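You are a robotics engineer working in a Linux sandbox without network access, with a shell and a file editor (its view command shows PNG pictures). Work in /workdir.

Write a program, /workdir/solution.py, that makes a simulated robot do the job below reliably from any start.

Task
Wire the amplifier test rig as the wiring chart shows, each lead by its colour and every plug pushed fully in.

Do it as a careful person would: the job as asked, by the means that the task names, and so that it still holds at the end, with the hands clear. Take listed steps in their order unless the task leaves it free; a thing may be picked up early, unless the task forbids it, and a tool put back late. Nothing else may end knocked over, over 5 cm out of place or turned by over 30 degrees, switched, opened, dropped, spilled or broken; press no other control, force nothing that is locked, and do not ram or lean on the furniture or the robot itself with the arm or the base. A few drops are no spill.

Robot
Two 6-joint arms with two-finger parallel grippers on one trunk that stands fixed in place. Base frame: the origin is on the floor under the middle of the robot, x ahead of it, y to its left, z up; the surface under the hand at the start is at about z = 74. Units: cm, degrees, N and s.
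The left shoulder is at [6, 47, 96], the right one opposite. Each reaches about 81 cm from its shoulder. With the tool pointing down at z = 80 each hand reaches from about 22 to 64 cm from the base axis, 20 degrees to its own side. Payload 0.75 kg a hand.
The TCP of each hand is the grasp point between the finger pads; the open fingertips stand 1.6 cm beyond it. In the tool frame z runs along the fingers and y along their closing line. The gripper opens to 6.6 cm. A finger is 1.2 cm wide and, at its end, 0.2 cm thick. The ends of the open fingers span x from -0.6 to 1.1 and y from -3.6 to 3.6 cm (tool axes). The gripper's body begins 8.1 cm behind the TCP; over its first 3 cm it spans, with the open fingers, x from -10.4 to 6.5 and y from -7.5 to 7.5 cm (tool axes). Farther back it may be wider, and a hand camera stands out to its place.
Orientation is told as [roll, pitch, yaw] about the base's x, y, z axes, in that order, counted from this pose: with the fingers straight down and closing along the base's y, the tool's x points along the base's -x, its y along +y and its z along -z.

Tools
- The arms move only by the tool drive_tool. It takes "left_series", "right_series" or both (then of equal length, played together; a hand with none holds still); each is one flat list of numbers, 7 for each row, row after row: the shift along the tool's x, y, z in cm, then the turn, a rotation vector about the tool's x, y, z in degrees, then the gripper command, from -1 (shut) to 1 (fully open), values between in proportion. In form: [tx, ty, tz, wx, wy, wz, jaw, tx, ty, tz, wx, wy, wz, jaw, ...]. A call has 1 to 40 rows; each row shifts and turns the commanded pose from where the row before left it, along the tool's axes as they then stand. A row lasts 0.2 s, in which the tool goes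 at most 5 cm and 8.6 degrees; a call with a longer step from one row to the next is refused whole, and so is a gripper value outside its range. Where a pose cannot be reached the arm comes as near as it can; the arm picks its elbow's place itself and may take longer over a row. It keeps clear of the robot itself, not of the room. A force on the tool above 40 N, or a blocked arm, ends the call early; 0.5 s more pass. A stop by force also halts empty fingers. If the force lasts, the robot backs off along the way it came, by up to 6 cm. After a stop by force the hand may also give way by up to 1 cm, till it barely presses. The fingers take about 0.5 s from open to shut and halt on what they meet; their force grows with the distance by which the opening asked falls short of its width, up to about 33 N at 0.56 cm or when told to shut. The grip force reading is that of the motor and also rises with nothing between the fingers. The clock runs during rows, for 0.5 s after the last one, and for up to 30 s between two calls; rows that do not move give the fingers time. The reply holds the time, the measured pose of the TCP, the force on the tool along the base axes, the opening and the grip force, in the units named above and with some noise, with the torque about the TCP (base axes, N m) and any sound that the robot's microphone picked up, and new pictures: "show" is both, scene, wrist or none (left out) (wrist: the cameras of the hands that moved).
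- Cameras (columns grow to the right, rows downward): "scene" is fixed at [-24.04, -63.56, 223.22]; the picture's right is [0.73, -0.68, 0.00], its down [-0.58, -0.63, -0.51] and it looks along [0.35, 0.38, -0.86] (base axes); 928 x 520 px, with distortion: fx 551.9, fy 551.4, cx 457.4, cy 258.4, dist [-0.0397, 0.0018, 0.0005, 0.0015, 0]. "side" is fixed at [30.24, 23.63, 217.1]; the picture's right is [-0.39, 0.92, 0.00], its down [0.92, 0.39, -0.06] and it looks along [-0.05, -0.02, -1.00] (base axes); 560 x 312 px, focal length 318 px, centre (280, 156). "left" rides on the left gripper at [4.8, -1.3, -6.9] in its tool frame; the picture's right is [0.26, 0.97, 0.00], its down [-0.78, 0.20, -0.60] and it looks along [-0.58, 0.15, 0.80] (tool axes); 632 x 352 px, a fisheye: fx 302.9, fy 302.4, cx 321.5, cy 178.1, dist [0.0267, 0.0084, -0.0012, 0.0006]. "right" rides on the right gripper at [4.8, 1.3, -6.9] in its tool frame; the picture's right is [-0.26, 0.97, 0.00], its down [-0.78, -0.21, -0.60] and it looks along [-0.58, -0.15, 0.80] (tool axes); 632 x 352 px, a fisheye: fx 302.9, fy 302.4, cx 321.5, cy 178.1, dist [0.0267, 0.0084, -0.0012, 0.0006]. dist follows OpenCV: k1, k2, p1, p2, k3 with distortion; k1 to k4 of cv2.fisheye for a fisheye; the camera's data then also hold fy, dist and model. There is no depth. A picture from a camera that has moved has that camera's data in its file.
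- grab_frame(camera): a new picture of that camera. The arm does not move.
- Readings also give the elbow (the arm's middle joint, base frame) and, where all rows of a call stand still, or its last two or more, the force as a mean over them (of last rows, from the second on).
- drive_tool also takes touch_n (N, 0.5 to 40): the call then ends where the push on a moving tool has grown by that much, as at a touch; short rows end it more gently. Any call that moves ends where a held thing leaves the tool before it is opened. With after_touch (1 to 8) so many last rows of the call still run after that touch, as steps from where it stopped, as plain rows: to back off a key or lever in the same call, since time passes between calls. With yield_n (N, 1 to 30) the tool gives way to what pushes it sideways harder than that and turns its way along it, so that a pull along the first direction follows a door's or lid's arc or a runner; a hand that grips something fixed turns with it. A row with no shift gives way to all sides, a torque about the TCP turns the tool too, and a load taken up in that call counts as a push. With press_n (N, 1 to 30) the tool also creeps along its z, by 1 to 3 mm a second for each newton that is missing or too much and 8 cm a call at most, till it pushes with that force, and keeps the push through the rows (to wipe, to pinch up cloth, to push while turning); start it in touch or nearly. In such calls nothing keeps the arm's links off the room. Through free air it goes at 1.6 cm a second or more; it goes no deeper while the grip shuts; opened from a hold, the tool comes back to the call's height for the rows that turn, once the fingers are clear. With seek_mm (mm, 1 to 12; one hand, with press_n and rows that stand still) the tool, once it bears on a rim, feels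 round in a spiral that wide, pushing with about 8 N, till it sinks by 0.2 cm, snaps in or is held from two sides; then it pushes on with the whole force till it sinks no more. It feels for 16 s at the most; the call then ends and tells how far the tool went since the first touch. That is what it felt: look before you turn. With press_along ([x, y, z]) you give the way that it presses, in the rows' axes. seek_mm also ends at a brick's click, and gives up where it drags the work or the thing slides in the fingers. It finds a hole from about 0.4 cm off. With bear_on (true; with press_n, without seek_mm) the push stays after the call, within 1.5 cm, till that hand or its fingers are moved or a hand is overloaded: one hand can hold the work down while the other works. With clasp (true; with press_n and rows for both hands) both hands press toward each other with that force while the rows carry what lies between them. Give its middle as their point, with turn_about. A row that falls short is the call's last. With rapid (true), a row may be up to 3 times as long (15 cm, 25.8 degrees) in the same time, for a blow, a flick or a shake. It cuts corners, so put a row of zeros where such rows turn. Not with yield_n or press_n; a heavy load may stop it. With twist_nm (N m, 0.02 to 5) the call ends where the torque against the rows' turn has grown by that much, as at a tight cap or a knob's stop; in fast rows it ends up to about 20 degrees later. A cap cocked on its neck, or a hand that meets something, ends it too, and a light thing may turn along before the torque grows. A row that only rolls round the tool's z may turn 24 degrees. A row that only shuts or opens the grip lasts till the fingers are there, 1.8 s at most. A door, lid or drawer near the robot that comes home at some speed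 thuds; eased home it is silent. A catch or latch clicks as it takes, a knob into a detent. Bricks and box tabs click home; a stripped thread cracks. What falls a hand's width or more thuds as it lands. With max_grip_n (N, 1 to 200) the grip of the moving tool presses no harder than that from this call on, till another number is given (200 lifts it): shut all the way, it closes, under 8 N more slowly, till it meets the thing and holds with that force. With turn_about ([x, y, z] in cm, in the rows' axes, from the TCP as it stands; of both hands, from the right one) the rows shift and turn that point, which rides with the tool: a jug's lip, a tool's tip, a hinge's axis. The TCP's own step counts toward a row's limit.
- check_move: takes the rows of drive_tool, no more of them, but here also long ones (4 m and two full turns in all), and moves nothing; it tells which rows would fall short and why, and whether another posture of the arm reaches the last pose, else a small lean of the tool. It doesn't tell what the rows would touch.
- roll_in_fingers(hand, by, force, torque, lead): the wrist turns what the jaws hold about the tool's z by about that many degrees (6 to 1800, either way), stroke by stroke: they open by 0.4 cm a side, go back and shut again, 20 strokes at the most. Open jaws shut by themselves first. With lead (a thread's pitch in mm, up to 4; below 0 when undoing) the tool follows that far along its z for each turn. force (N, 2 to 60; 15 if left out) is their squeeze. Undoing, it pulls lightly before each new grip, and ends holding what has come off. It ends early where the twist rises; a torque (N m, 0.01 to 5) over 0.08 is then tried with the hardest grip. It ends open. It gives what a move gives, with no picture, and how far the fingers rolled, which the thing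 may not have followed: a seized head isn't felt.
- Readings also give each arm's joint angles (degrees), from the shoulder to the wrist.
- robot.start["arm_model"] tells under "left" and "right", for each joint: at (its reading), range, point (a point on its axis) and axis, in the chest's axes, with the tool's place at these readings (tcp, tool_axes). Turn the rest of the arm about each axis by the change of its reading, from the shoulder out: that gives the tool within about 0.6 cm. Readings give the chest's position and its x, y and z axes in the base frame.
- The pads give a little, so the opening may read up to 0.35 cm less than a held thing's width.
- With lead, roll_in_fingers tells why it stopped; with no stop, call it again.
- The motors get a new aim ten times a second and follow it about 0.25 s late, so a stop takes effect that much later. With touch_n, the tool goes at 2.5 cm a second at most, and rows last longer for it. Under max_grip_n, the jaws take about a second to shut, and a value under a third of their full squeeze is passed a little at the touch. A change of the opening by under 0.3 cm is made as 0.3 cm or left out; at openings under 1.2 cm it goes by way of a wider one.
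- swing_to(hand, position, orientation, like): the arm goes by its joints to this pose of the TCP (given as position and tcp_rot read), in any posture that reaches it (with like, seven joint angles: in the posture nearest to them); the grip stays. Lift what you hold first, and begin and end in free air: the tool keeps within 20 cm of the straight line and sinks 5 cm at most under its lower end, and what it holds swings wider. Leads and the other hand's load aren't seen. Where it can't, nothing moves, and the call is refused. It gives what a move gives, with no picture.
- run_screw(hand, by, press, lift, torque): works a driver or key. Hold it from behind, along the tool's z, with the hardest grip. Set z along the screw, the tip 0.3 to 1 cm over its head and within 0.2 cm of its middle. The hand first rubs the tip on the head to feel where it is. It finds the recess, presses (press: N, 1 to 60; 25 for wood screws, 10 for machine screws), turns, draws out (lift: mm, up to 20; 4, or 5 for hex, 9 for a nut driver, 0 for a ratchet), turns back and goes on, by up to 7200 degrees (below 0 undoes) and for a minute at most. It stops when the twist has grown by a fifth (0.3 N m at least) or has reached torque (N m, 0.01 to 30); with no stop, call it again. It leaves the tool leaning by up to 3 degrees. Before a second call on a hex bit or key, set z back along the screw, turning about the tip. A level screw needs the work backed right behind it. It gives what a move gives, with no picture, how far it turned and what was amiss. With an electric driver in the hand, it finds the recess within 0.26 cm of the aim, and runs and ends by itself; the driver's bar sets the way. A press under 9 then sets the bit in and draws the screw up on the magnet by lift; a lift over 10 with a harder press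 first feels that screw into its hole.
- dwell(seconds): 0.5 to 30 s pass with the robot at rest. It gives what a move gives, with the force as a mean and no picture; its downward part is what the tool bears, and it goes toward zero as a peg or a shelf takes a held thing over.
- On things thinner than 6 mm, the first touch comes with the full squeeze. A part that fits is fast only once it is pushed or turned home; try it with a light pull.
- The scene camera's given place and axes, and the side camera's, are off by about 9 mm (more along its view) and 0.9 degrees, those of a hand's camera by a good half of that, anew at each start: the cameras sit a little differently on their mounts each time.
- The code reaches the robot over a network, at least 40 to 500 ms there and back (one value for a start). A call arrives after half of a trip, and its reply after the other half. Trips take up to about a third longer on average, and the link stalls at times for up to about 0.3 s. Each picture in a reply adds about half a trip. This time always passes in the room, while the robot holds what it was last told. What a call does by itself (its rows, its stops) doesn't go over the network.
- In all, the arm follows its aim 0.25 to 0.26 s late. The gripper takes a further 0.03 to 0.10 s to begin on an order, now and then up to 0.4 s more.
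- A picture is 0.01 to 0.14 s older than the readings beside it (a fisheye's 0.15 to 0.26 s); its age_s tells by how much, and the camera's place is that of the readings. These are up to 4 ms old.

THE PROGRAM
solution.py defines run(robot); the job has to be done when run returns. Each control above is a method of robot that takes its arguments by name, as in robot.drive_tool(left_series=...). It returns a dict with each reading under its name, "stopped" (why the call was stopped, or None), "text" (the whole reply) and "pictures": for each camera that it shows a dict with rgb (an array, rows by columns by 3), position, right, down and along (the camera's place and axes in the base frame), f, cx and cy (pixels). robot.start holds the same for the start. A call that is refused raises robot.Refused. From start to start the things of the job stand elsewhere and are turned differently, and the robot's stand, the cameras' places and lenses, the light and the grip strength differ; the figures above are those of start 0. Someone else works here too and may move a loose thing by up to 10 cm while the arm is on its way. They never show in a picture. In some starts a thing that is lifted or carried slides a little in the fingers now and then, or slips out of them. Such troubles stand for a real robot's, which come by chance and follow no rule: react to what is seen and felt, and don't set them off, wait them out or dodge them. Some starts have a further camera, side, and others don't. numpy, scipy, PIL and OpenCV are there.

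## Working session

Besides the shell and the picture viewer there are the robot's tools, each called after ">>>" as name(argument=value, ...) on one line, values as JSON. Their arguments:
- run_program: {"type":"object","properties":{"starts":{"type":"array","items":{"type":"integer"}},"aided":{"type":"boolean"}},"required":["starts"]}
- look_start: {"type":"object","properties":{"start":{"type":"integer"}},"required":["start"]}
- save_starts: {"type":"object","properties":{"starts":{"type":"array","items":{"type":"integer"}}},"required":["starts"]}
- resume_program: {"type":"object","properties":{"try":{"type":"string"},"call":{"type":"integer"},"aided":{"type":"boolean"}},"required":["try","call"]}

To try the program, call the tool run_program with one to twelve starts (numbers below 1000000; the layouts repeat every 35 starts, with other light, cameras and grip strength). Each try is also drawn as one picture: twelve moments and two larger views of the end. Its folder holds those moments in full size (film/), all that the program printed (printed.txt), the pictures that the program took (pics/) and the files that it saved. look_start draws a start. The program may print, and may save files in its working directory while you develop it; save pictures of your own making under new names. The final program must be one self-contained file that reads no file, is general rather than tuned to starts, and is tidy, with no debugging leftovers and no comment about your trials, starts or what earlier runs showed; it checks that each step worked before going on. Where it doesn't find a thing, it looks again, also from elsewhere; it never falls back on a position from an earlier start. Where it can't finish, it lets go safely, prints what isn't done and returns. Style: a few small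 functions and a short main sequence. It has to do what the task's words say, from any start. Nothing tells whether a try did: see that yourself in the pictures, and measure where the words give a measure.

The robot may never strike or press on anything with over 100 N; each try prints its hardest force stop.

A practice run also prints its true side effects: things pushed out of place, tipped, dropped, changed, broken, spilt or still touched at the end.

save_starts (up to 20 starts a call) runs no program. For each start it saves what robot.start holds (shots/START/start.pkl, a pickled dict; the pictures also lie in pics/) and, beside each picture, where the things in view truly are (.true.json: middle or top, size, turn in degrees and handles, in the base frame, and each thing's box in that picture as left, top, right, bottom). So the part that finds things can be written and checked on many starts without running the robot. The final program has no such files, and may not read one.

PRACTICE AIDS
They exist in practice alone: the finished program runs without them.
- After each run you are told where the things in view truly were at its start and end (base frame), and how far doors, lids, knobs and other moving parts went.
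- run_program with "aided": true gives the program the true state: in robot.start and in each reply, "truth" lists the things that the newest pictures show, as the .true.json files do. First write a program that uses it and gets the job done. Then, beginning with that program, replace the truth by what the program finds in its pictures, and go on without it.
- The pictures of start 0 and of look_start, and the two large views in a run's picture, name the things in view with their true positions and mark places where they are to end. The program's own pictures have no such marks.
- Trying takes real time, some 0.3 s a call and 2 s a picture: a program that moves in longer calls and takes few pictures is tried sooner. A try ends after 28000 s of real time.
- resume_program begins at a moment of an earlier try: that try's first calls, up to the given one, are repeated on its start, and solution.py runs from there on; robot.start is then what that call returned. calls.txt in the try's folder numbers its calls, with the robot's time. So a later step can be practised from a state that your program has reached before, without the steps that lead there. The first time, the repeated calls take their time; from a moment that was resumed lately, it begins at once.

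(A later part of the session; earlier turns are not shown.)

```bash
cd /workdir && for f in src/1* src/2* src/3*; do echo "#### $f"; cat $f; done
```

```text
#### src/10_geometry.py
"""Wire the amplifier test rig with two soft arms and their hand cameras.

The rig stands loose and slides before a plug goes home. It is therefore slid to where one hand
can hold it from behind while the other presses the plugs in, and is then put back.
Poses are 4 x 4 matrices, in cm. Rig frame: origin on the table under the middle of the front
faces, x into the sockets, z up. Plug frame: origin at the body's rear shoulder, x to the pin.
"""
from collections import namedtuple
from contextlib import suppress
from itertools import compress, product

import cv2
import numpy as np
from numpy.linalg import inv, norm
from scipy.optimize import least_squares
from scipy.spatial.transform import Rotation

TABLE = 74.0
SOCKET_Z = 4.24
SOCKETS = {'supply -': 31.72, 'supply +': 27.31, '10A': 17.99, 'COM': 13.98, 'DC +': 6.55, 'DC -': 2.97,
           'IN': -1.24, 'SPK +': -5.42, 'SPK -': -9.02, 'OUT': -17.22, 'speaker +': -27.48,
           'speaker -': -31.48}
CHART = {'yellow': ('COM', 'DC +'), 'red': ('supply +', '10A'), 'black': ('supply -', 'DC -'),
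         'green': ('OUT', 'IN'), 'blue': ('speaker +', 'SPK +'), 'white': ('speaker -', 'SPK -')}
# Left side, right side, top, back and colour of each unit on the rig's board.
UNITS = [(35.5, 23.53, 8.16, 10.56, (150, 145, 128)), (20.74, 11.21, 6.18, 10.72, (45, 43, 42)),
         (8.7, -11.19, 6.18, 9.84, (45, 43, 42)), (-13.7, -20.67, 6.14, 10.0, (150, 145, 128)),
         (-23.52, -35.4, 8.14, 10.7, (135, 100, 55))]


class Hitch(Exception):
    """A step that went wrong."""


# ---------------------------------------------------------------- geometry

def unit(v):
    return v / (norm(v, axis=-1, keepdims=True) + 1e-12)


def pose(position=(0, 0, 0), roll=0, pitch=0, yaw=0):
    T = np.eye(4)
    T[:3, :3] = Rotation.from_euler('xyz', [roll, pitch, yaw], degrees=True).as_matrix()
    T[:3, 3] = position
    return T


def hand(position, roll=0, pitch=0, yaw=0):
    """A tool pose, with the angles counted from fingers straight down."""
    return pose(position, roll, pitch, yaw) @ np.diag([-1., 1, -1, 1])


def heading(T):
    return np.degrees(np.arctan2(T[1, 0], T[0, 0]))


def facing(tool):
    """The yaw of a tool that points roughly down."""
    return heading(tool @ pose(yaw=90)) - 90


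def shifted(T, x=0, y=0, z=0):
    return pose((x, y, z)) @ T


def placed(T, points):
    return np.asarray(points, float) @ T[:3, :3].T + T[:3, 3]


def nudged(T, step):
    """T shifted by step[:3] and turned about its own origin by the rotation vector step[3:]."""
    T = T.copy()
    T[:3, :3] = cv2.Rodrigues(step[3:])[0] @ T[:3, :3]
    T[:3, 3] += step[:3]
    return T


def difference(A, B):
    """The step that takes B to A."""
    return np.r_[A[:3, 3] - B[:3, 3], Rotation.from_matrix(A[:3, :3] @ B[:3, :3].T).as_rotvec()]


def level(T, height):
    """T laid flat at that height."""
    return pose((*T[:2, 3], height), yaw=heading(T))


def wrapped(angle):
    return (angle + 180) % 360 - 180


def grid(*axes):
    return np.stack(np.meshgrid(*axes, indexing='ij'), -1)


#### src/20_edges.py
# ---------------------------------------------------------------- pictures and edge models

def tones(rgb):
    """Log brightness and two log colour differences: their changes do not depend on the light."""
    mix = np.array([[1 / 3, 1 / 3, 1 / 3], [1, 0, -1], [.5, -1, .5]], np.float32)
    return np.log(np.asarray(rgb, np.float32) + 25) @ mix.T


def sample(image, uv):
    maps = uv.astype(np.float32).reshape(-1, uv.shape[-2], 2)
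    return cv2.remap(image, maps, None, cv2.INTER_LINEAR).reshape(*uv.shape[:-1], -1)


class View:
    """A hand camera's picture; `free` marks the pixels that the fingers do not cover."""

    def __init__(self, picture, opening):
        self.lens, self.opening = picture, opening
        self.tones = tones(picture['rgb'])
        self.free = np.pad(np.ones(np.subtract(self.tones.shape[:2], 8), np.float32), 4)

    def pixels(self, points):
        """Fisheye projection of points given in the camera's frame."""
        radius = np.hypot(points[..., 0], points[..., 1]) + 1e-9
        angle, k = np.arctan2(radius, points[..., 2]), self.lens['dist']
        scale = angle * np.polyval([*k[::-1], 1], angle * angle) / radius
        return (points[..., :2] * scale[..., None] * (self.lens['f'], self.lens['fy'])
                + (self.lens['cx'], self.lens['cy']))

    def slopes(self, blur):
        smooth = cv2.GaussianBlur(self.tones, (0, 0), blur)
        return [cv2.Sobel(smooth, -1, *axis, scale=1 / 8) * self.free[..., None]
                for axis in ((1, 0), (0, 1))]

    def cover(self, corners):
        """Mark the convex body with these corners (camera frame) as hiding what lies behind it."""
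        mixes = np.concatenate([corners * s + corners[:, None] * (1 - s) for s in (0, .25, .5)])
        outline = cv2.convexHull(self.pixels(mixes.reshape(-1, 3)).astype(np.int32))
        cv2.fillPoly(self.free, [outline], 0)
        cv2.polylines(self.free, [outline], True, 0, 5)

    def cover_fingers(self, mount):
        tip = [(-.17, 0, 1.6), (.78, 0, 1.6), (.78, .2, 1.6)]
        waist = [(-1.3, .3, -1.3), (1, .4, -2.4), (1.6, 1.9, -2.5)]
        root = [(-4.4, 2, -15), (-1.3, 1, -8.4), (1, 3.9, -3.8), (2.5, 3.1, -4.9), (-6, 4.5, -7.4)]
        for side in (1, -1):
            for part in (tip + waist, waist + root):
                self.cover(placed(inv(mount), np.add(part, (0, self.opening / 2, 0)) * (1, side, 1)))


def line(a, b, outward, change=(0, 0, 0), spacing=.4):
    """Edge samples: point, tangent, outward direction, change of tones outward (0: unknown)."""
    a, b = np.array(a, float), np.array(b, float)
    count = max(2, int(norm(b - a) / spacing))
    return [[a + (b - a) * (i + .5) / count, unit(b - a), outward, change] for i in range(count)]


def ring(y, radius, change, count=20):
    spokes = [np.array([0, np.cos(a), np.sin(a)]) for a in np.arange(count) * 2 * np.pi / count]
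    return [[(-.05, y, SOCKET_Z) + radius * s, np.cross((1, 0, 0), s), s, change] for s in spokes]


def rig_edges():
    mat, wood, table, rim = tones([(100, 108, 116), (125, 97, 58), (190, 180, 165), (150, 146, 132)])
    red, black, dark, lid, board = tones([(150, 30, 30), (33, 32, 30), (45, 43, 42), (68, 65, 63), (40, 90, 170)])
    edges = line((-.9, 37.55, 1.06), (-.9, -37.55, 1.06), (-1, 0, 0), wood - mat, .6)
    edges += line((-1.22, 38, 0), (-1.22, -38, 0), (-1, 0, -1), table - wood, .6)
    edges += line((.96, 7.77, 6.31), (.96, -10.23, 6.31), (-1, 0, 0), lid - board, .6)
    for side, y in ((1, 7.77), (-1, -10.23)):
        edges += line((-.9, 37.55 * side, 1.06), (3, 37.55 * side, 1.06), (0, side, 0), wood - mat)
        edges += line((.96, y, 6.31), (6, y, 6.31), (0, side, 0), lid - board)
    for left, right, top, back, colour in UNITS:
        edges += line((0, left, 1.06), (0, right, 1.06), (-1, 0, -1), mat - tones(colour))
        edges += line((0, left, top), (0, right, top), (1, 0, 1), tones(np.multiply(colour, 1.5)) - tones(colour))
        edges += line((back, left, top), (back, right, top), (1, 0, 0), spacing=.6)
        for side, y in ((1, left), (-1, right)):
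            edges += line((0, y, 1.06), (0, y, top), (0, side, 0), spacing=.3)
            edges += line((0, y, top), (back, y, top), (0, side, 0), spacing=.8)
    for name, y in SOCKETS.items():
        if name in ('IN', 'OUT'):
            edges += ring(y, .23, (1, 0, 0), 10)
        if name[-1] in '+A':
            edges += ring(y, .68, rim - red)
        elif -12 < y < 20:
            edges += ring(y, .92, dark - rim)
        elif name != 'OUT':
            edges += ring(y, .69, rim - black)
    return np.array(edges)


def finger_edges(opening):
    edges = []
    for side in (1, -1):
        corners = [(-1.476, .354, -2), (-.173, 0, 1.59), (.776, 0, 1.6), (.776, .203, 1.6), (1.31, 1.319, -1)]
        corners = np.add(corners, (0, opening / 2, 0)) * (1, side, 1)
        for i, outward in ((0, (-1, -side, 0)), (1, (0, -side, 1)), (3, (1, side, 1))):
            edges += line(corners[i], corners[i + 1], outward, (1, 0, 0), .09)
    return np.array(edges)


RIG_EDGES = rig_edges()
Fit = namedtuple('Fit', 'score matched visible to_camera pivot certainty')


def project_edges(view, edges, to_camera):
    """Pixels and picture normals of edge samples."""
    uv, along, outward = (view.pixels(placed(to_camera, edges[:, 0] + offset))
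                          for offset in (0, .01 * edges[:, 1], .01 * edges[:, 2]))
    normal = unit(along - uv)[:, ::-1] * (1, -1)
    return uv, normal * np.sign(((outward - uv) * normal).sum(1, keepdims=True))


def edge_response(slopes, uv, normal, change):
    """Contrast across each edge sample at the pixels uv, and its likeness (0..1) to that edge."""
    gx, gy = sample(slopes[0], uv), sample(slopes[1], uv)
    across = gx * normal[:, None, :1] + gy * normal[:, None, 1:]
    size = np.sqrt((gx ** 2 + gy ** 2).sum(-1)) + 1e-9
    contrast = np.where(change.any(1)[:, None], (across * unit(change)[:, None]).sum(-1), norm(across, axis=-1))
    return contrast, np.clip(contrast / size, 0, 1) ** 4 * size / (size + .02)


def edge_offsets(slopes, uv, normal, change, reach):
    """Distance along the normal to the best matching picture edge, and that match's quality."""
    steps = np.arange(-reach - 1, reach + 1.01, .5)
    contrast, like = edge_response(slopes, uv[:, None] + steps[:, None] * normal[:, None], normal, change)
    before, here, after = contrast[:, :-2], contrast[:, 1:-1], contrast[:, 2:]
    merit = ((here > before) & (here >= after) & (here > .012)) * like[:, 1:-1]
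    best = np.arange(len(uv)), (merit * np.exp(-.5 * (steps[1:-1] / reach) ** 2)).argmax(1)
    bend = np.minimum(before[best] - 2 * here[best] + after[best], -1e-9)
    offset = steps[1:-1][best[1]] + np.clip((before[best] - after[best]) / bend, -1, 1) / 4
    return offset, np.where(merit[best] > .3, merit[best], 0)


def refine(view, slopes, edges, to_camera, guess, spread, pivot, reaches=(9, 6, 4, 3, 2, 2)):
    """Slide a model onto the picture's edges, held near the guess (both: model to camera)."""
    pivot = pose(pivot)
    prior = 1 / np.r_[spread[:3], np.radians(spread[3:])] ** 2
    for reach in reaches:
        uv, normal = project_edges(view, edges, to_camera)
        offset, quality = edge_offsets(slopes, uv, normal, edges[:, 3], reach)
        pull = np.stack([((view.pixels(placed(to_camera, edges[:, 0] + 1e-3 * e)) - uv) * normal).sum(1)
                         for e in np.eye(3)], 1) / 1e-3
        J = np.c_[pull, np.cross(edges[:, 0] - pivot[:3, 3], pull)]
        drift, step = difference(inv(guess) @ to_camera @ pivot, pivot), np.zeros(6)
        for tolerance in (1, .6, .35, .35):
            weight = quality / (1 + ((offset - J @ step) / (reach * tolerance)) ** 2) ** 2
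            certainty = J.T @ (J * weight[:, None]) / 4
            step = np.linalg.solve(certainty + np.diag(prior), J.T @ (weight * offset) / 4 - prior * drift)
        to_camera = to_camera @ nudged(pivot, step) @ inv(pivot)
    score = weight.sum() - prior @ (drift + step) ** 2 / 2
    return Fit(score, weight, sample(view.free, uv)[:, 0], to_camera, pivot, certainty)


def share(fit):
    """How much of the model's visible edges was found in the picture."""
    return fit.matched.sum() / max(fit.visible.sum(), 60)


def fit_model(view, edges, guess, span, spread, yaws=(0,)):
    """The model's best fit within shifts of `span` round the guess."""
    distance = norm(placed(guess, edges[:, 0]), axis=1)
    edges, cell = edges[distance < distance.min() + 30], np.percentile(distance, 15) / 60
    shifts = grid(*[np.linspace(-s, s, 2 * round(s / cell / k) + 1) * (s > cell * k / 2)
                    for s, k in zip(span, (1, 1, 2))]).reshape(-1, 3)
    coarse, few, trials = view.slopes(3), edges[::1 + len(edges) // 250], []
    for yaw in yaws:
        turned = guess @ pose(yaw=yaw)
        normal = project_edges(view, few, turned)[1]
        merit = np.concatenate([
            edge_response(coarse, view.pixels(placed(turned, few[:, :1] + part)), normal, few[:, 3])[1].sum(0)
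            for part in np.array_split(shifts, 1 + len(shifts) // 500)])
        for _ in range(6):
            best = merit.argmax()
            trials.append((merit[best], turned @ pose(shifts[best])))
            merit[norm(shifts - shifts[best], axis=1) < 3.1 * cell] = -1
    fine = view.slopes(1)
    starts = [guess] + [T for _, T in sorted(trials, key=lambda t: -t[0])[:7]]
    pivot = placed(inv(guess), (0, 0, 12))
    return max((refine(view, fine, edges, T, guess, spread, pivot) for T in starts), key=lambda fit: fit.score)


#### src/30_plugs.py
# ---------------------------------------------------------------- finding plugs

PIXEL, RADIUS = .1, .55
# Tones of each lead and of a gilt pin against the table top.
LOOKS = {'black': (-.95, -.04, .02), 'red': (-.58, .8, .4), 'yellow': (-.27, .92, -.33),
         'green': (-.53, -.13, -.41), 'blue': (-.45, -.8, .06), 'white': (.18, -.03, 0), 'pin': (-.3, .25, -.08)}
Plug = namedtuple('Plug', 'score colour pose')


def patch(xs, ys):
    """Points that fill the range xs at the distances ys on both sides of a plug's axis."""
    return grid(np.arange(xs[0], xs[1] + .01, .15), np.r_[ys, np.negative(ys)]).reshape(-1, 2)


BODY, TAIL, PIN = patch((.08, 2.7), (.1, .3, .45)), patch((-1.2, -.15), (.05,)), patch((3, 4.1), (.05,))
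BESIDE, JAWS = patch((0, 2.7), (.7, .9, 1.1)), patch((.3, 2.1), (.85, 1.1, 1.35))
ENDS = np.r_[patch((2.85, 3.5), (.3, .45)), patch((-.75, -.15), (.5, .65)), patch((4.6, 5), (.1,))]


def likeness(contrast, colour):
    """How much (0..1) each pixel's contrast with the table is that of the colour."""
    weights = (1, 1.5, 2) if colour in ('black', 'white') else (.35, 1, 1.5)
    look, contrast = np.multiply(LOOKS[colour], weights), contrast * weights
    if colour == 'white':
        contrast[..., 0] = cv2.morphologyEx(cv2.GaussianBlur(contrast[..., 0], (0, 0), 1), cv2.MORPH_TOPHAT,
                                            cv2.getStructuringElement(cv2.MORPH_ELLIPSE, (17, 17))) * .8
    along = contrast @ unit(look)
    across = norm(contrast - along[..., None] * unit(look), axis=-1)
    return (np.clip(along / norm(look) * 2.5 - .8, 0, 1)
            * np.clip(2 - across / (.05 + .25 * np.abs(along)), 0, 1)).astype(np.float32)


def table_contrast(view, corner, size):
    """The picture redrawn at the height of a lying plug's axis, as contrast with the table round about."""
    axes = [c + np.arange(0, s, PIXEL) for c, s in zip(corner, size)]
    points = placed(inv(view.camera), grid(*axes, [TABLE + RADIUS])[:, :, 0])
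    uv = view.pixels(points)
    image, seen = sample(view.tones, uv), (sample(view.free, uv)[..., 0] > .9) & (norm(points, axis=-1) < 48)
    sparse = np.pad(np.where(seen[..., None], image, np.inf)[3::6, 3::6], ((5, 5), (5, 5), (0, 0)), 'edge')
    windows = np.lib.stride_tricks.sliding_window_view(sparse, (11, 11), (0, 1))
    ranked = np.sort(windows.reshape(*windows.shape[:3], -1))
    rank = (np.isfinite(ranked).sum(-1) * (.6, .5, .5)).astype(int)
    table = np.nan_to_num(np.take_along_axis(ranked, rank[..., None], -1)[..., 0], posinf=0)
    return (image - cv2.resize(table.astype(np.float32), image.shape[1::-1])) * seen[..., None], seen


def spoke(eye, turn):
    """The direction square to a plug's axis that is `turn` away from the eye."""
    angle = np.arctan2(eye[2], eye[1]) + turn
    return np.array([0, np.cos(angle), np.sin(angle)])


def flanks(eye, x0, r0, x1, r1, change=(0, 0, 0), spacing=.2):
    """The two sides of a plug's part, which has the radius r0 at x0 and r1 at x1."""
    outs = [spoke(eye, side * np.arccos(r0 / np.hypot(*eye[1:]))) for side in (1, -1)]
    return [line((x0, 0, 0) + r0 * out, (x1, 0, 0) + r1 * out, out, change, spacing) for out in outs]


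def rim(eye, x, radius, turns, change=(0, 0, 0)):
    spokes = [spoke(eye, turn) for turn in turns]
    return [[(x, 0, 0) + radius * s, np.cross((1, 0, 0), s), (1, 0, 0), change] for s in spokes]


def plug_edges(eye, change):
    """A lying plug's outline as seen from `eye`, in parts: two sides, the front, two pin sides, the tail."""
    turns = np.array([-1.1, -.9, -.7, -.5, .5, .7, .9, 1.1]) + np.pi * (eye[0] > 2.7)
    return [*flanks(eye, 0, .56, 2.7, .56, change), rim(eye, 2.7, .56, turns, change),
            *flanks(eye, 3.1, .2, 4.11, .2), sum(flanks(eye, -1, .22, -.15, .37, change), [])]


def held_edges(eye):
    """The outline of a plug between the fingers."""
    arc = np.linspace(-1, 1, 15)
    return np.concatenate([
        rim(eye, 2.68, .55, arc), rim(eye, 0, .55, arc), rim(eye, -.82, .26, arc[::2]), rim(eye, 4.28, .1, arc[::3]),
        *flanks(eye, .1, .57, 2.6, .57, spacing=.3), *flanks(eye, -.77, .26, -.1, .37, spacing=.12),
        *flanks(eye, 3.6, .2, 4.2, .2, spacing=.15)])


def seen_grip(arm):
    """The tool's pose in the held plug's frame by the newest picture: the plug may have slid or tilted."""
    view, guess = View(arm.picture, arm.opening), inv(arm.grip @ arm.mount)
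    slopes, edges = view.slopes(1), held_edges(inv(guess)[:3, 3])
    starts = [guess @ pose((1.3 + x, 0, z), pitch=pitch) @ pose((-1.3, 0, 0))
              for x, z, pitch in product(np.linspace(-.5, .5, 5), (0, .35), range(-20, 21, 10))]
    fits = (refine(view, slopes, edges, T, guess, (.4, .1, .3, .1, 12, 2), (1.3, 0, 0), (4, 3, 2)) for T in starts)
    return inv(arm.mount @ max(fits, key=lambda fit: fit.score).to_camera)


def fit_plug(view, slopes, colour, guess, spread):
    """The plug's pose near the guess, and how well each part of its outline shows."""
    to_camera = inv(view.camera) @ guess
    parts = plug_edges(inv(to_camera)[:3, 3], np.negative(LOOKS[colour]))
    reach = max(2, 55 / norm(to_camera[:3, 3]))
    fit = refine(view, slopes, np.concatenate(parts), to_camera, to_camera, spread, (1.35, 0, 0), (2 * reach, reach, reach))
    shown = [part.mean() for part in np.split(fit.matched, np.cumsum([len(part) for part in parts])[:-1])]
    return view.camera @ fit.to_camera, np.array(shown)


def coverage(image, points, poses):
    """An image's mean over a plug's points, for plugs with their middles and headings at `poses`."""
    c, s = np.cos(np.radians(poses[:, 2:])), np.sin(np.radians(poses[:, 2:]))
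    x, y = points[:, 0] - 1.35, points[:, 1]
    uv = np.stack([poses[:, 1:2] + s * x + c * y, poses[:, :1] + c * x - s * y], -1) / PIXEL
    return sample(image.astype(np.float32, copy=False), uv).mean((1, 2))


def plug_shapes(own, pin):
    """Score, middle and heading of each plug-shaped patch in the images of lead and pin colour."""
    def best_of(poses):
        poses = poses.reshape(-1, 3)
        merit = sum(weight * coverage(image, points, poses) for weight, image, points in (
            (1, own, BODY), (.3, own, TAIL), (.3, pin, PIN), (-.7, own, BESIDE), (-.5, own, ENDS)))
        return merit.max() / 1.6, poses[merit.argmax()]

    blobs = cv2.GaussianBlur(own, (0, 0), 4) - cv2.GaussianBlur(own, (0, 0), 14)
    peaks = np.argwhere((blobs > .25) & (blobs == cv2.dilate(blobs, np.ones((11, 11)))))
    coarse, fine = np.linspace(-.75, .75, 7), np.linspace(-.2, .2, 5)
    for peak in sorted(peaks, key=lambda p: -blobs[tuple(p)])[:25]:
        _, rough = best_of(grid(coarse, coarse, np.arange(0, 360, 12)) + (*peak * PIXEL, 0))
        yield best_of(grid(fine, fine, np.arange(-9, 10, 3)) + rough)


def find_plugs(view, colours, middle, reach, least=.5):
    """Plugs of these colours lying on the table within `reach` of `middle`, the freest first."""
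    corner = np.subtract(middle[:2], reach + 4)
    contrast, seen = table_contrast(view, corner, (2 * reach + 8,) * 2)
    slopes, clutter, plugs = view.slopes(.8), norm(contrast, axis=-1) > .3, []
    for colour in colours:
        own = likeness(contrast, colour)
        pin = likeness(contrast, 'pin') if colour != 'green' else np.clip(abs(contrast[..., 0]) * 5, 0, 1) * (1 - own)
        for score, at in plug_shapes(own, pin):
            visible, body, tip, crowded = (coverage(image, points, at[None])[0] for image, points in (
                (seen, np.r_[BODY, PIN]), (own, BODY), (pin, PIN), (clutter, JAWS)))
            if score > least and visible > .9 and body > 1.2 * least and tip > .35:
                guess = pose((*corner + at[:2], TABLE + RADIUS), yaw=at[2]) @ pose((-1.35, 0, 0))
                plug, shown = fit_plug(view, slopes, colour, guess, (.3, .3, .01, .1, .1, 8))
                note('cand', colour, plug[:2, 3], heading(plug), 'score', score, body, tip, crowded, shown)
                if shown.mean() > .15:
                    plugs.append(Plug(score + shown.mean() - 2 * crowded, colour, level(plug, TABLE + RADIUS)))
    return sorted(plugs, key=lambda plug: -plug.score)
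```

```bash
cd /workdir && for f in src/4* src/5*; do echo "#### $f"; cat $f; done
```

```text
#### src/40_arms.py
# ---------------------------------------------------------------- arms

JOINTS = [0, 1, 3, 4, 5, 6]
STIFFNESS = np.array([310, 340, 600, 150, 250, 60]) / np.radians(1)
WRIST_TO_TCP = 18.5


def usual_lag(reach):
    """Where weight and friction leave each joint beside its command, after rising and after falling."""
    return np.radians([[-.25, reach / 70 - 1, -.3, -.5, -.3, -.3], [.25, reach / 24 - .2, .6, .5, .3, .3]])


class Arm:
    """A soft arm. `tool` is the true pose of its TCP: the read joints plus their `offsets`."""

    def __init__(self, robot, side):
        model, chest = robot.start['arm_model'][side], pose(robot.start['chest position'])
        chest[:3, :3] = np.transpose(robot.start['chest axes'])
        self.robot, self.side, self.sign = robot, side, 1 if side == 'left' else -1
        self.zero, self.limits = np.radians(model['at'])[JOINTS], np.radians(model['range'])[JOINTS]
        self.points = placed(chest, model['point'])[JOINTS]
        self.axes = unit(np.array(model['axis'])[JOINTS] @ chest[:3, :3].T)
        self.rest = chest @ pose(model['tcp'])
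        self.rest[:3, :3] = Rotation.from_matrix(chest[:3, :3] @ np.transpose(model['tool_axes'])).as_matrix()
        self.offsets, self.lag, self.trail = np.zeros(6), usual_lag(30), np.zeros(6)
        self.mount, self.other, self.grip, self.jaws = None, None, None, 6.6
        self.adrift, self.braced, self.snapped = True, False, False
        self.read(robot.start)
        self.command = self.joints

    @property
    def tool(self):
        return self.forward(self.joints + self.offsets)[0]

    def read(self, reply):
        side = self.side
        self.opening, self.picture = reply[side + '_gripper_width'], reply.get('pictures', {}).get(side)
        self.load = norm(reply[side + '_ft_force'])
        self.snapped |= 'snap' in (reply.get('heard') or '')
        self.joints = self.solve(hand(reply[side + '_position'], *reply[side + '_tcp_rot']),
                                 np.radians(reply[side + '_joint angles'])[JOINTS])

    def view(self):
        view = View(self.picture, self.opening)
        view.camera = self.tool @ self.mount
        view.cover_fingers(self.mount)
        return view

    def forward(self, joints):
        """Tool pose and Jacobian at these joint angles."""
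        T, axes, points = np.eye(4), [], []
        for axis, point, angle in zip(self.axes, self.points, joints - self.zero):
            axes.append(T[:3, :3] @ axis)
            points.append(placed(T, point))
            step = np.eye(4)
            step[:3, :3] = cv2.Rodrigues(axis * angle)[0]
            step[:3, 3] = point - step[:3, :3] @ point
            T = T @ step
        T = T @ self.rest
        return T, np.c_[np.cross(axes, T[:3, 3] - points), axes].T

    def bearing(self, T):
        return np.degrees(np.arctan2(*(T[:2, 3] - self.points[0, :2])[::-1]))

    def coordinates(self, joints):
        """The tool's position, roll, pitch and yaw; the yaw follows the wrist without wrapping."""
        T, turn = self.forward(joints)[0], np.degrees(joints[0] - joints[5]) * self.axes[0, 2]
        roll, pitch, yaw = Rotation.from_matrix((T @ hand((0, 0, 0)))[:3, :3]).as_euler('xyz', degrees=True)
        return np.r_[T[:3, 3], roll, pitch, turn + wrapped(yaw - turn)]

    def solve(self, T, joints=None):
        if joints is None:
            bearing, way = self.bearing(T), self.axes[0, 2]
            joints = np.radians([bearing * way, 10, 90, 0, 70, wrapped(bearing - facing(T)) * way])
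        weights = np.repeat([1, 20], 3)
        for _ in range(40):
            here, J = self.forward(joints)
            miss, J = difference(T, here) * weights, J * weights[:, None]
            if norm(miss) < 1e-3:
                break
            step = np.linalg.solve(J.T @ J + .05 * np.eye(6), J.T @ miss)
            joints = joints + step * min(1, .3 / abs(step).max())
        return joints

    def reaches(self, T, elbow=35):
        """Whether the arm gets there with its elbow and its wrist still bent."""
        joints = self.solve(T)
        return (norm(difference(T, self.forward(joints)[0])) < .02
                and joints[2] > np.radians(elbow) and joints[4] > np.radians(16) and abs(joints[3]) < np.radians(72)
                and np.all(abs(joints - self.limits.mean(1)) < np.ptp(self.limits, axis=1) / 2 - .05))

    def clears_body(self, T):
        """Whether the robot's own body leaves room for this pose."""
        rows = self.rows(self.solve(shifted(T, x=-.4, z=-.6)) - self.offsets, 4)
        return 'in reach' in self.robot.check_move(**{self.side + '_series': rows})['text']

    def command_for(self, goal, push):
        """Joint command that brings the tool to rest at the goal, or presses there with the force `push`."""
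        joints = self.solve(goal) - self.offsets
        if push is not None:
            return joints - self.trail + self.forward(joints)[1][:3].T @ push / STIFFNESS
        if norm(goal[:3, 3] - self.tool[:3, 3]) > 4:
            self.lag = usual_lag(norm(goal[:2, 3] - self.points[0, :2]))
        joints[3:] = np.where(abs(joints - self.joints) < np.radians(.4), self.joints, joints)[3:]
        here, J = self.forward(joints + self.offsets)
        joints[:3] += np.linalg.lstsq(J[:3, :3], goal[:3, 3] - here[:3, 3], .05)[0]
        way = joints - self.joints
        return joints - np.select([way > 4e-4, way < -4e-4], self.lag, np.clip(self.joints - self.command, *self.lag))

    def learn_lag(self, before):
        lag, way, middle = np.clip(self.trail, *self.lag + [[-.02], [.02]]), self.joints - before, self.lag.mean(0)
        self.lag[0] = np.where((way > 4e-4) & (lag < middle) | (lag < self.lag[0]), lag, self.lag[0])
        self.lag[1] = np.where((way < -4e-4) & (lag > middle) | (lag > self.lag[1]), lag, self.lag[1])

    def rows(self, command, count, hold=0):
        """Rows that lead straight from the present command to this one."""
        path = np.linspace(self.coordinates(self.command), self.coordinates(command), count + 1)
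        poses = [hand(c[:3], *c[3:]) for c in path]
        steps = [difference(inv(a) @ b, np.eye(4)) for a, b in zip(poses, poses[1:])] + [np.zeros(6)] * hold
        return [float(v) for step in steps for v in (*step[:3], *np.degrees(step[3:]), self.jaws / 3.3 - 1)]

    def reset_command(self):
        """After a stop, tell the robot the commanded pose outright, so that later steps count from it."""
        if self.adrift:
            *position, roll, pitch, yaw = map(float, self.coordinates(self.command))
            with suppress(self.robot.Refused):
                self.read(self.robot.swing_to(hand=self.side, position=position, orientation=[roll, pitch, wrapped(yaw)],
                                              like=np.insert(np.degrees(self.command), 2, 0).tolist()))
                self.adrift = False
                note('reset', self.side, np.degrees(self.joints - self.command))

    def go(self, goal, push=None, **options):
        move({self: goal}, {} if push is None else {self: push}, **options)

    def bear(self, force, boost=(0, 0, 0), **options):
        """Press with this force from where the tool stands; the wrist alone adds `boost`."""
        T, J = self.forward(self.joints)
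        torques = J.T @ np.r_[force, np.cross(WRIST_TO_TCP * T[:3, 2], boost)]
        drive({self: self.joints - self.lag.mean(0) + torques / STIFFNESS}, .5, **options)
        note('bear', self.side[0], np.round(force), self.tool[:3, 3], 'F', globals()['force'](self).round())

    def set_jaws(self, width):
        self.jaws = width
        drive({self: self.command}, hold=3)

    def look(self):
        drive({self: self.command}, hold=0, look=True)

    def holds(self):
        return self.jaws == 0 and .85 < self.opening < 1.15


def drive(commands, speed=4, hold=1, look=False, batch=16):
    """Take the arms to these joint commands together, in calls of `batch` rows."""
    ways = [arm.coordinates(command) - arm.coordinates(arm.command) for arm, command in commands.items()]
    count = int(max(max(norm(way[:3]) / speed, norm(way[3:]) / 6.5) for way in ways)) + 1
    series = {arm.side + '_series': arm.rows(command, count, hold + look) for arm, command in commands.items()}
    first, total = next(iter(commands)), count + hold + look
    for rows in np.array_split(np.arange(7 * total).reshape(-1, 7), -(-total // batch)):
        try:
            reply = first.robot.drive_tool(show='wrist' if look and rows[-1, 0] == 7 * total - 7 else 'none',
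                                           **{key: numbers[rows[0, 0]:rows[-1, -1] + 1] for key, numbers in series.items()})
        except first.robot.Refused:
            reply = dict(first.robot.dwell(seconds=.5), stopped='refused')
        short = 'out of reach' in reply['text']
        for arm in (first, first.other):
            arm.read(reply)
            arm.braced &= arm not in commands and not reply['stopped']
            if reply['stopped'] or short and arm in commands:
                arm.command, arm.adrift = arm.joints, True
        if reply['stopped'] or short:
            raise Hitch('the arm was stopped')
    for arm, command in commands.items():
        arm.command = command


def move(goals, pushes=(), speed=4, **options):
    """Take the tools to these true poses: through free air, or on the same way with `pushes` (N)."""
    pushes, before = dict(pushes), {arm: arm.joints for arm in goals}
    drive({arm: arm.command_for(goal, pushes.get(arm)) for arm, goal in goals.items()}, speed, **options)
    for arm in goals:
        note('move', arm.side[0], arm.coordinates(arm.joints + arm.offsets).round(1), 'err', difference(arm.tool, goals[arm]) * DEG, 'w', arm.opening, 'F', force(arm).round(), 'lag', np.degrees(arm.joints - arm.command).round(1), 'v', speed, 'P' * (arm in pushes))
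        if arm not in pushes:
            arm.trail = arm.joints - arm.command
            if speed < 1:
                arm.learn_lag(before[arm])


def rise(*arms, height=13):
    """Lift the hands that are lower than that over the table."""
    low = {arm: shifted(arm.tool, z=TABLE + height - arm.tool[2, 3]) for arm in arms if arm.tool[2, 3] < TABLE + height - 1.5}
    if low:
        move(low)
    for arm in arms:
        arm.reset_command()


def first_lean(arm, make, leans, elbow=35):
    """The first of the leans with which the arm reaches the pose `make(*lean)`."""
    for lean in leans:
        T = make(*lean)
        if arm.reaches(T, elbow) and (T[0, 3] > 32 or arm.clears_body(T)):
            return lean
    raise Hitch('a place is out of reach')


#### src/50_rig.py
# ---------------------------------------------------------------- finding the rig

OFFSET_SPREAD = np.radians([.9, .4, .4, 2, 1.5, 1.5])
# Place before the rig and roll, pitch and yaw of the left hand; the right hand mirrors them.
SURVEY = [((-11, 22, 23), 0, -15, 0), ((-10, 26, 19), 0, -10, 35), ((-11, 21, 18), 0, -10, -45),
          ((-15, 17, 12), -15, -25, 0), ((-15, 45, 16), 0, -15, -60), ((-9, 32, 13), 10, -20, 0)]


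class Bench:
    """The two arms, the rig's pose and the colour that sits in each socket."""

    def __init__(self, robot):
        self.arms = left, right = Arm(robot, 'left'), Arm(robot, 'right')
        left.other, right.other = right, left
        self.rig, self.home, self.plugged = pose((49, 0, TABLE)), None, {}


def mirrored(arm, position, roll=0, pitch=0, yaw=0):
    return hand(np.multiply(position, (1, arm.sign, 1)), roll * arm.sign, pitch, yaw * arm.sign)


def find_mounts(arms):
    """Find each camera's true place on its hand from the outline of the open fingers."""
    fits = {arm: [] for arm in arms}
    for spot in ((27, 42, 98), (24, 30, 92), (27, 55, 94), (22, 36, 88)):
        move({arm: mirrored(arm, spot, pitch=5) for arm in arms}, look=True)
        for arm in arms:
            camera = pose(arm.picture['position'])
            camera[:3, :3] = np.transpose([arm.picture[axis] for axis in ('right', 'down', 'along')])
            fits[arm].append(fit_model(View(arm.picture, arm.opening), finger_edges(arm.opening),
                                       inv(camera) @ arm.tool, (1.8, 1.8, 1.8), (.7, .7, .7, .4, .4, .4)))
            arm.mount = inv(max(fits[arm], key=share).to_camera)
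            note('mount', arm.side, share(fits[arm][-1]), arm.mount[:3, 3])
        if all(max(map(share, fits[arm])) > .62 for arm in arms):
            return


def fit_rig(view, guess, span, spread):
    yaws = np.linspace(-6, 6, 5) if span[1] > 5 else (0,)
    fit = fit_model(view, RIG_EDGES, inv(view.camera) @ guess, span, spread, yaws)
    note('rigfit', span, fit.score, share(fit), difference(view.camera @ fit.to_camera, guess) * DEG)
    return fit if share(fit) > (.2 if span[1] > 2 else .12) and fit.score > 25 else None


def calibrate(bench, sightings):
    """Find the joint offsets and the rig's pose that explain all sightings (arm, joints, fit)."""
    slack = np.diag(np.repeat([.07, np.radians(.15)], 3) ** 2)
    weights = [inv(np.linalg.cholesky(inv(fit.certainty + 1e-2 * np.eye(6)) + slack)) for *_, fit in sightings]

    def misfit(x):
        bench.rig, terms = pose(x[:3], yaw=x[3]), [[(x[2] - TABLE) / .03]]
        for arm, offsets in zip(bench.arms, x[4:].reshape(2, 6)):
            arm.offsets = offsets * OFFSET_SPREAD
        for weight, (arm, joints, fit) in zip(weights, sightings):
            seen = arm.forward(joints + arm.offsets)[0] @ arm.mount @ fit.to_camera
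            terms.append(weight @ difference(inv(seen) @ bench.rig @ fit.pivot, fit.pivot))
        return np.concatenate(terms + [x[4:]])

    guess = np.r_[bench.rig[:3, 3], heading(bench.rig), *(arm.offsets / OFFSET_SPREAD for arm in bench.arms)]
    misfit(least_squares(misfit, guess, loss='soft_l1', f_scale=2, ftol=1e-5, max_nfev=30).x)
    note('calib', bench.rig[:3, 3], heading(bench.rig), *(np.degrees(a.offsets) for a in bench.arms), 'cost', norm(misfit(np.r_[bench.rig[:3, 3], heading(bench.rig), *(arm.offsets / OFFSET_SPREAD for arm in bench.arms)])) ** 2)


def survey(bench):
    """Look at the rig from several sides, which also shows each arm's joint offsets."""
    rise(*bench.arms)
    find_mounts(bench.arms)
    sightings = []
    for tried, (spot, *angles) in enumerate(SURVEY * 2, 1):
        spot = spot if sightings else (*spot[:2], 23)
        move({arm: bench.rig @ mirrored(arm, spot, *angles) for arm in bench.arms}, look=True)
        for arm in bench.arms:
            known = sum(seer is arm for seer, *_ in sightings)
            fit = (known and fit_rig(arm.view(), bench.rig, (2.5, 2.5, 1), (2, 2, 2, 4, 4, 4))
                   or fit_rig(arm.view(), bench.rig, (10, 16, 2), (8, 8, 3, 4, 4, 6)))
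            if fit:
                sightings.append((arm, arm.joints, fit))
                calibrate(bench, sightings)
        if tried >= len(SURVEY) and all(sum(seer is arm for seer, *_ in sightings) > 3 for arm in bench.arms):
            bench.home = bench.rig
            return
    raise Hitch('the rig was not found')


def sight_rig(bench, arm, span=1.5):
    """The rig's pose as this arm's newest picture shows it."""
    view = arm.view()
    fit = fit_rig(view, bench.rig, (span, span, 0), (span, span, .2, .25, .25, span))
    if not fit:
        raise Hitch('the rig is not in sight')
    bench.rig = level(view.camera @ fit.to_camera @ fit.pivot, TABLE) @ pose(-fit.pivot[:3, 3] * (1, 1, 0))
    return view.camera @ fit.to_camera


def locate_rig(bench, arm):
    """Look at the rig from above its front, and from further places if need be."""
    rise(*bench.arms)
    arm.jaws = 6.6
    for spot in ((-3, 24, 18), (-4, 32, 24), (4, 16, 24), (2, 42, 24)):
        arm.go(bench.rig @ mirrored(arm, spot), look=True)
        for span in (2.5, 12):
            with suppress(Hitch):
                return sight_rig(bench, arm, span)
    raise Hitch('the rig is lost from sight')


def park(*arms):
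    rise(*arms)
    move({arm: mirrored(arm, (34, 45, 94), pitch=5) for arm in arms})


# ---------------------------------------------------------------- moving and holding the rig

def finger_at(rig, position, pitch, roll):
    """A tool pose at a place in the rig's frame, leaning back and then sideways."""
    return rig @ pose(position, roll=roll) @ hand((0, 0, 0), pitch=pitch)


def ends_of(rig):
    return placed(rig, [(0, 35, 0), (0, -35, 0)])[:, 0]


def contact(bench, arm, out):
    """The tool's pose in the rig's frame with the shut fingers at the back (out = 1) or front of an end unit."""
    def touch(pitch):
        spot = (12, 33.3, 8) if out > 0 else (-.9, 34, 7.6)
        return finger_at(np.eye(4), np.multiply(spot, (1, arm.sign, 1)), pitch, -20 * arm.sign * (out > 0))

    pitches = (-25, -15) if out > 0 else (-28, -20, -10)
    return touch(*first_lean(arm, lambda pitch: bench.rig @ pose((out, 0, 0)) @ touch(pitch), product(pitches)))


def shove(bench, arms, out, goal):
    """Slide the rig to the goal with fingers at the back (out = 1) or front of these arms' end units."""
    def poses(rig, gap, up=0):
        return {arm: rig @ pose((gap * out, 0, up)) @ touch for arm, touch in contacts.items()}

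    park(*bench.arms)
    contacts, start = {arm: contact(bench, arm, out) for arm in arms}, bench.rig
    for arm in arms:
        arm.jaws = 0
    over_top, clear, speed = (-1.2, 1.3, .7) if out > 0 else (2.2, 2.2, .3)
    for gap, up in ((over_top, 6), (clear, 2.6), (clear, 0)):
        move(poses(start, gap, up))
    move(poses(start, clear - .9), speed=.5)
    bench.rig = goal
    move(poses(goal, 0), {arm: (-5.5 * out, 0, 0) for arm in arms}, speed=speed, batch=8)
    note('shoved', *(force(arm).round() for arm in arms))
    move(poses(goal, clear), speed=1.5)
    move(poses(goal, clear - .3, 6))


def slide_rig(bench, wanted, short=2):
    """Bring the fronts of the rig's ends to these x, or at most `short` nearer, looking after each shove."""
    for _ in range(6):
        ends = ends_of(bench.rig)
        out = 1 if max(ends - wanted) > 2 else -1
        excess = (ends - wanted) * out
        note('slide miss', ends - wanted, bench.rig[1, 3])
        if max(excess) <= (2 if out > 0 else short):
            return
        arms, (left, right) = list(compress(bench.arms, excess > 1)), np.where(excess > 1, wanted, ends)
        with suppress(Hitch):
            shove(bench, arms, out, pose(((left + right) / 2, bench.rig[1, 3], TABLE), yaw=np.degrees((right - left) / 70)))
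        locate_rig(bench, arms[0])
    raise Hitch('the rig could not be moved')


def hook_over(bench, arm, socket):
    """Lay the shut fingers on the rig's back edge, as near to the socket as the arm reaches."""
    def hook(y, back, gap=0, z=6.5):
        return finger_at(bench.rig, (back + 1.5 + gap, y, z), -17, -33 * arm.sign)

    spots = [(y, back) for left, right, _, back, _ in UNITS[1:-1] for y in np.linspace(right + 1, left - 1, 9) - arm.sign * .5
             if (y - SOCKETS[socket]) * arm.sign > 8]
    y, back = first_lean(arm, hook, sorted(spots, key=lambda spot: spot[0] * arm.sign), elbow=62)
    if norm((arm.tool - hook(y, back))[:3, 3] * (1, .5, 1)) > 1.6:
        rise(arm)
        arm.jaws = 0
        arm.go(shifted(hook(y, back, -1, 13), y=5 * arm.sign))
        arm.go(shifted(hook(y, back, .5, 9), y=arm.sign), speed=2)
        arm.go(hook(y, back, .3), speed=1)
    return hook(y, back)


def brace(bench, arm, socket):
    """Hold the rig down and toward the robot: the harder the farther from the socket, as the force reading allows."""
    hook = hook_over(bench, arm, socket)
    lever = abs(placed(inv(bench.rig), hook[:3, 3])[1] - SOCKETS[socket])
    way, most = np.array([-.7, 0, -1]), np.clip(.7 * lever, 14, 22)
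    if not arm.braced:
        for push in np.arange(10, most + 1, 4):
            try:
                arm.bear(push * way)
            except Hitch:
                arm.bear((push - 5) * way)
                break
            if arm.load > 27:
                break
    arm.braced = True
    note('brace', lever, placed(inv(bench.rig), arm.tool[:3, 3]) - placed(inv(bench.rig), hook[:3, 3]), force(arm).round(), np.degrees(arm.joints[2:5]).round())
```

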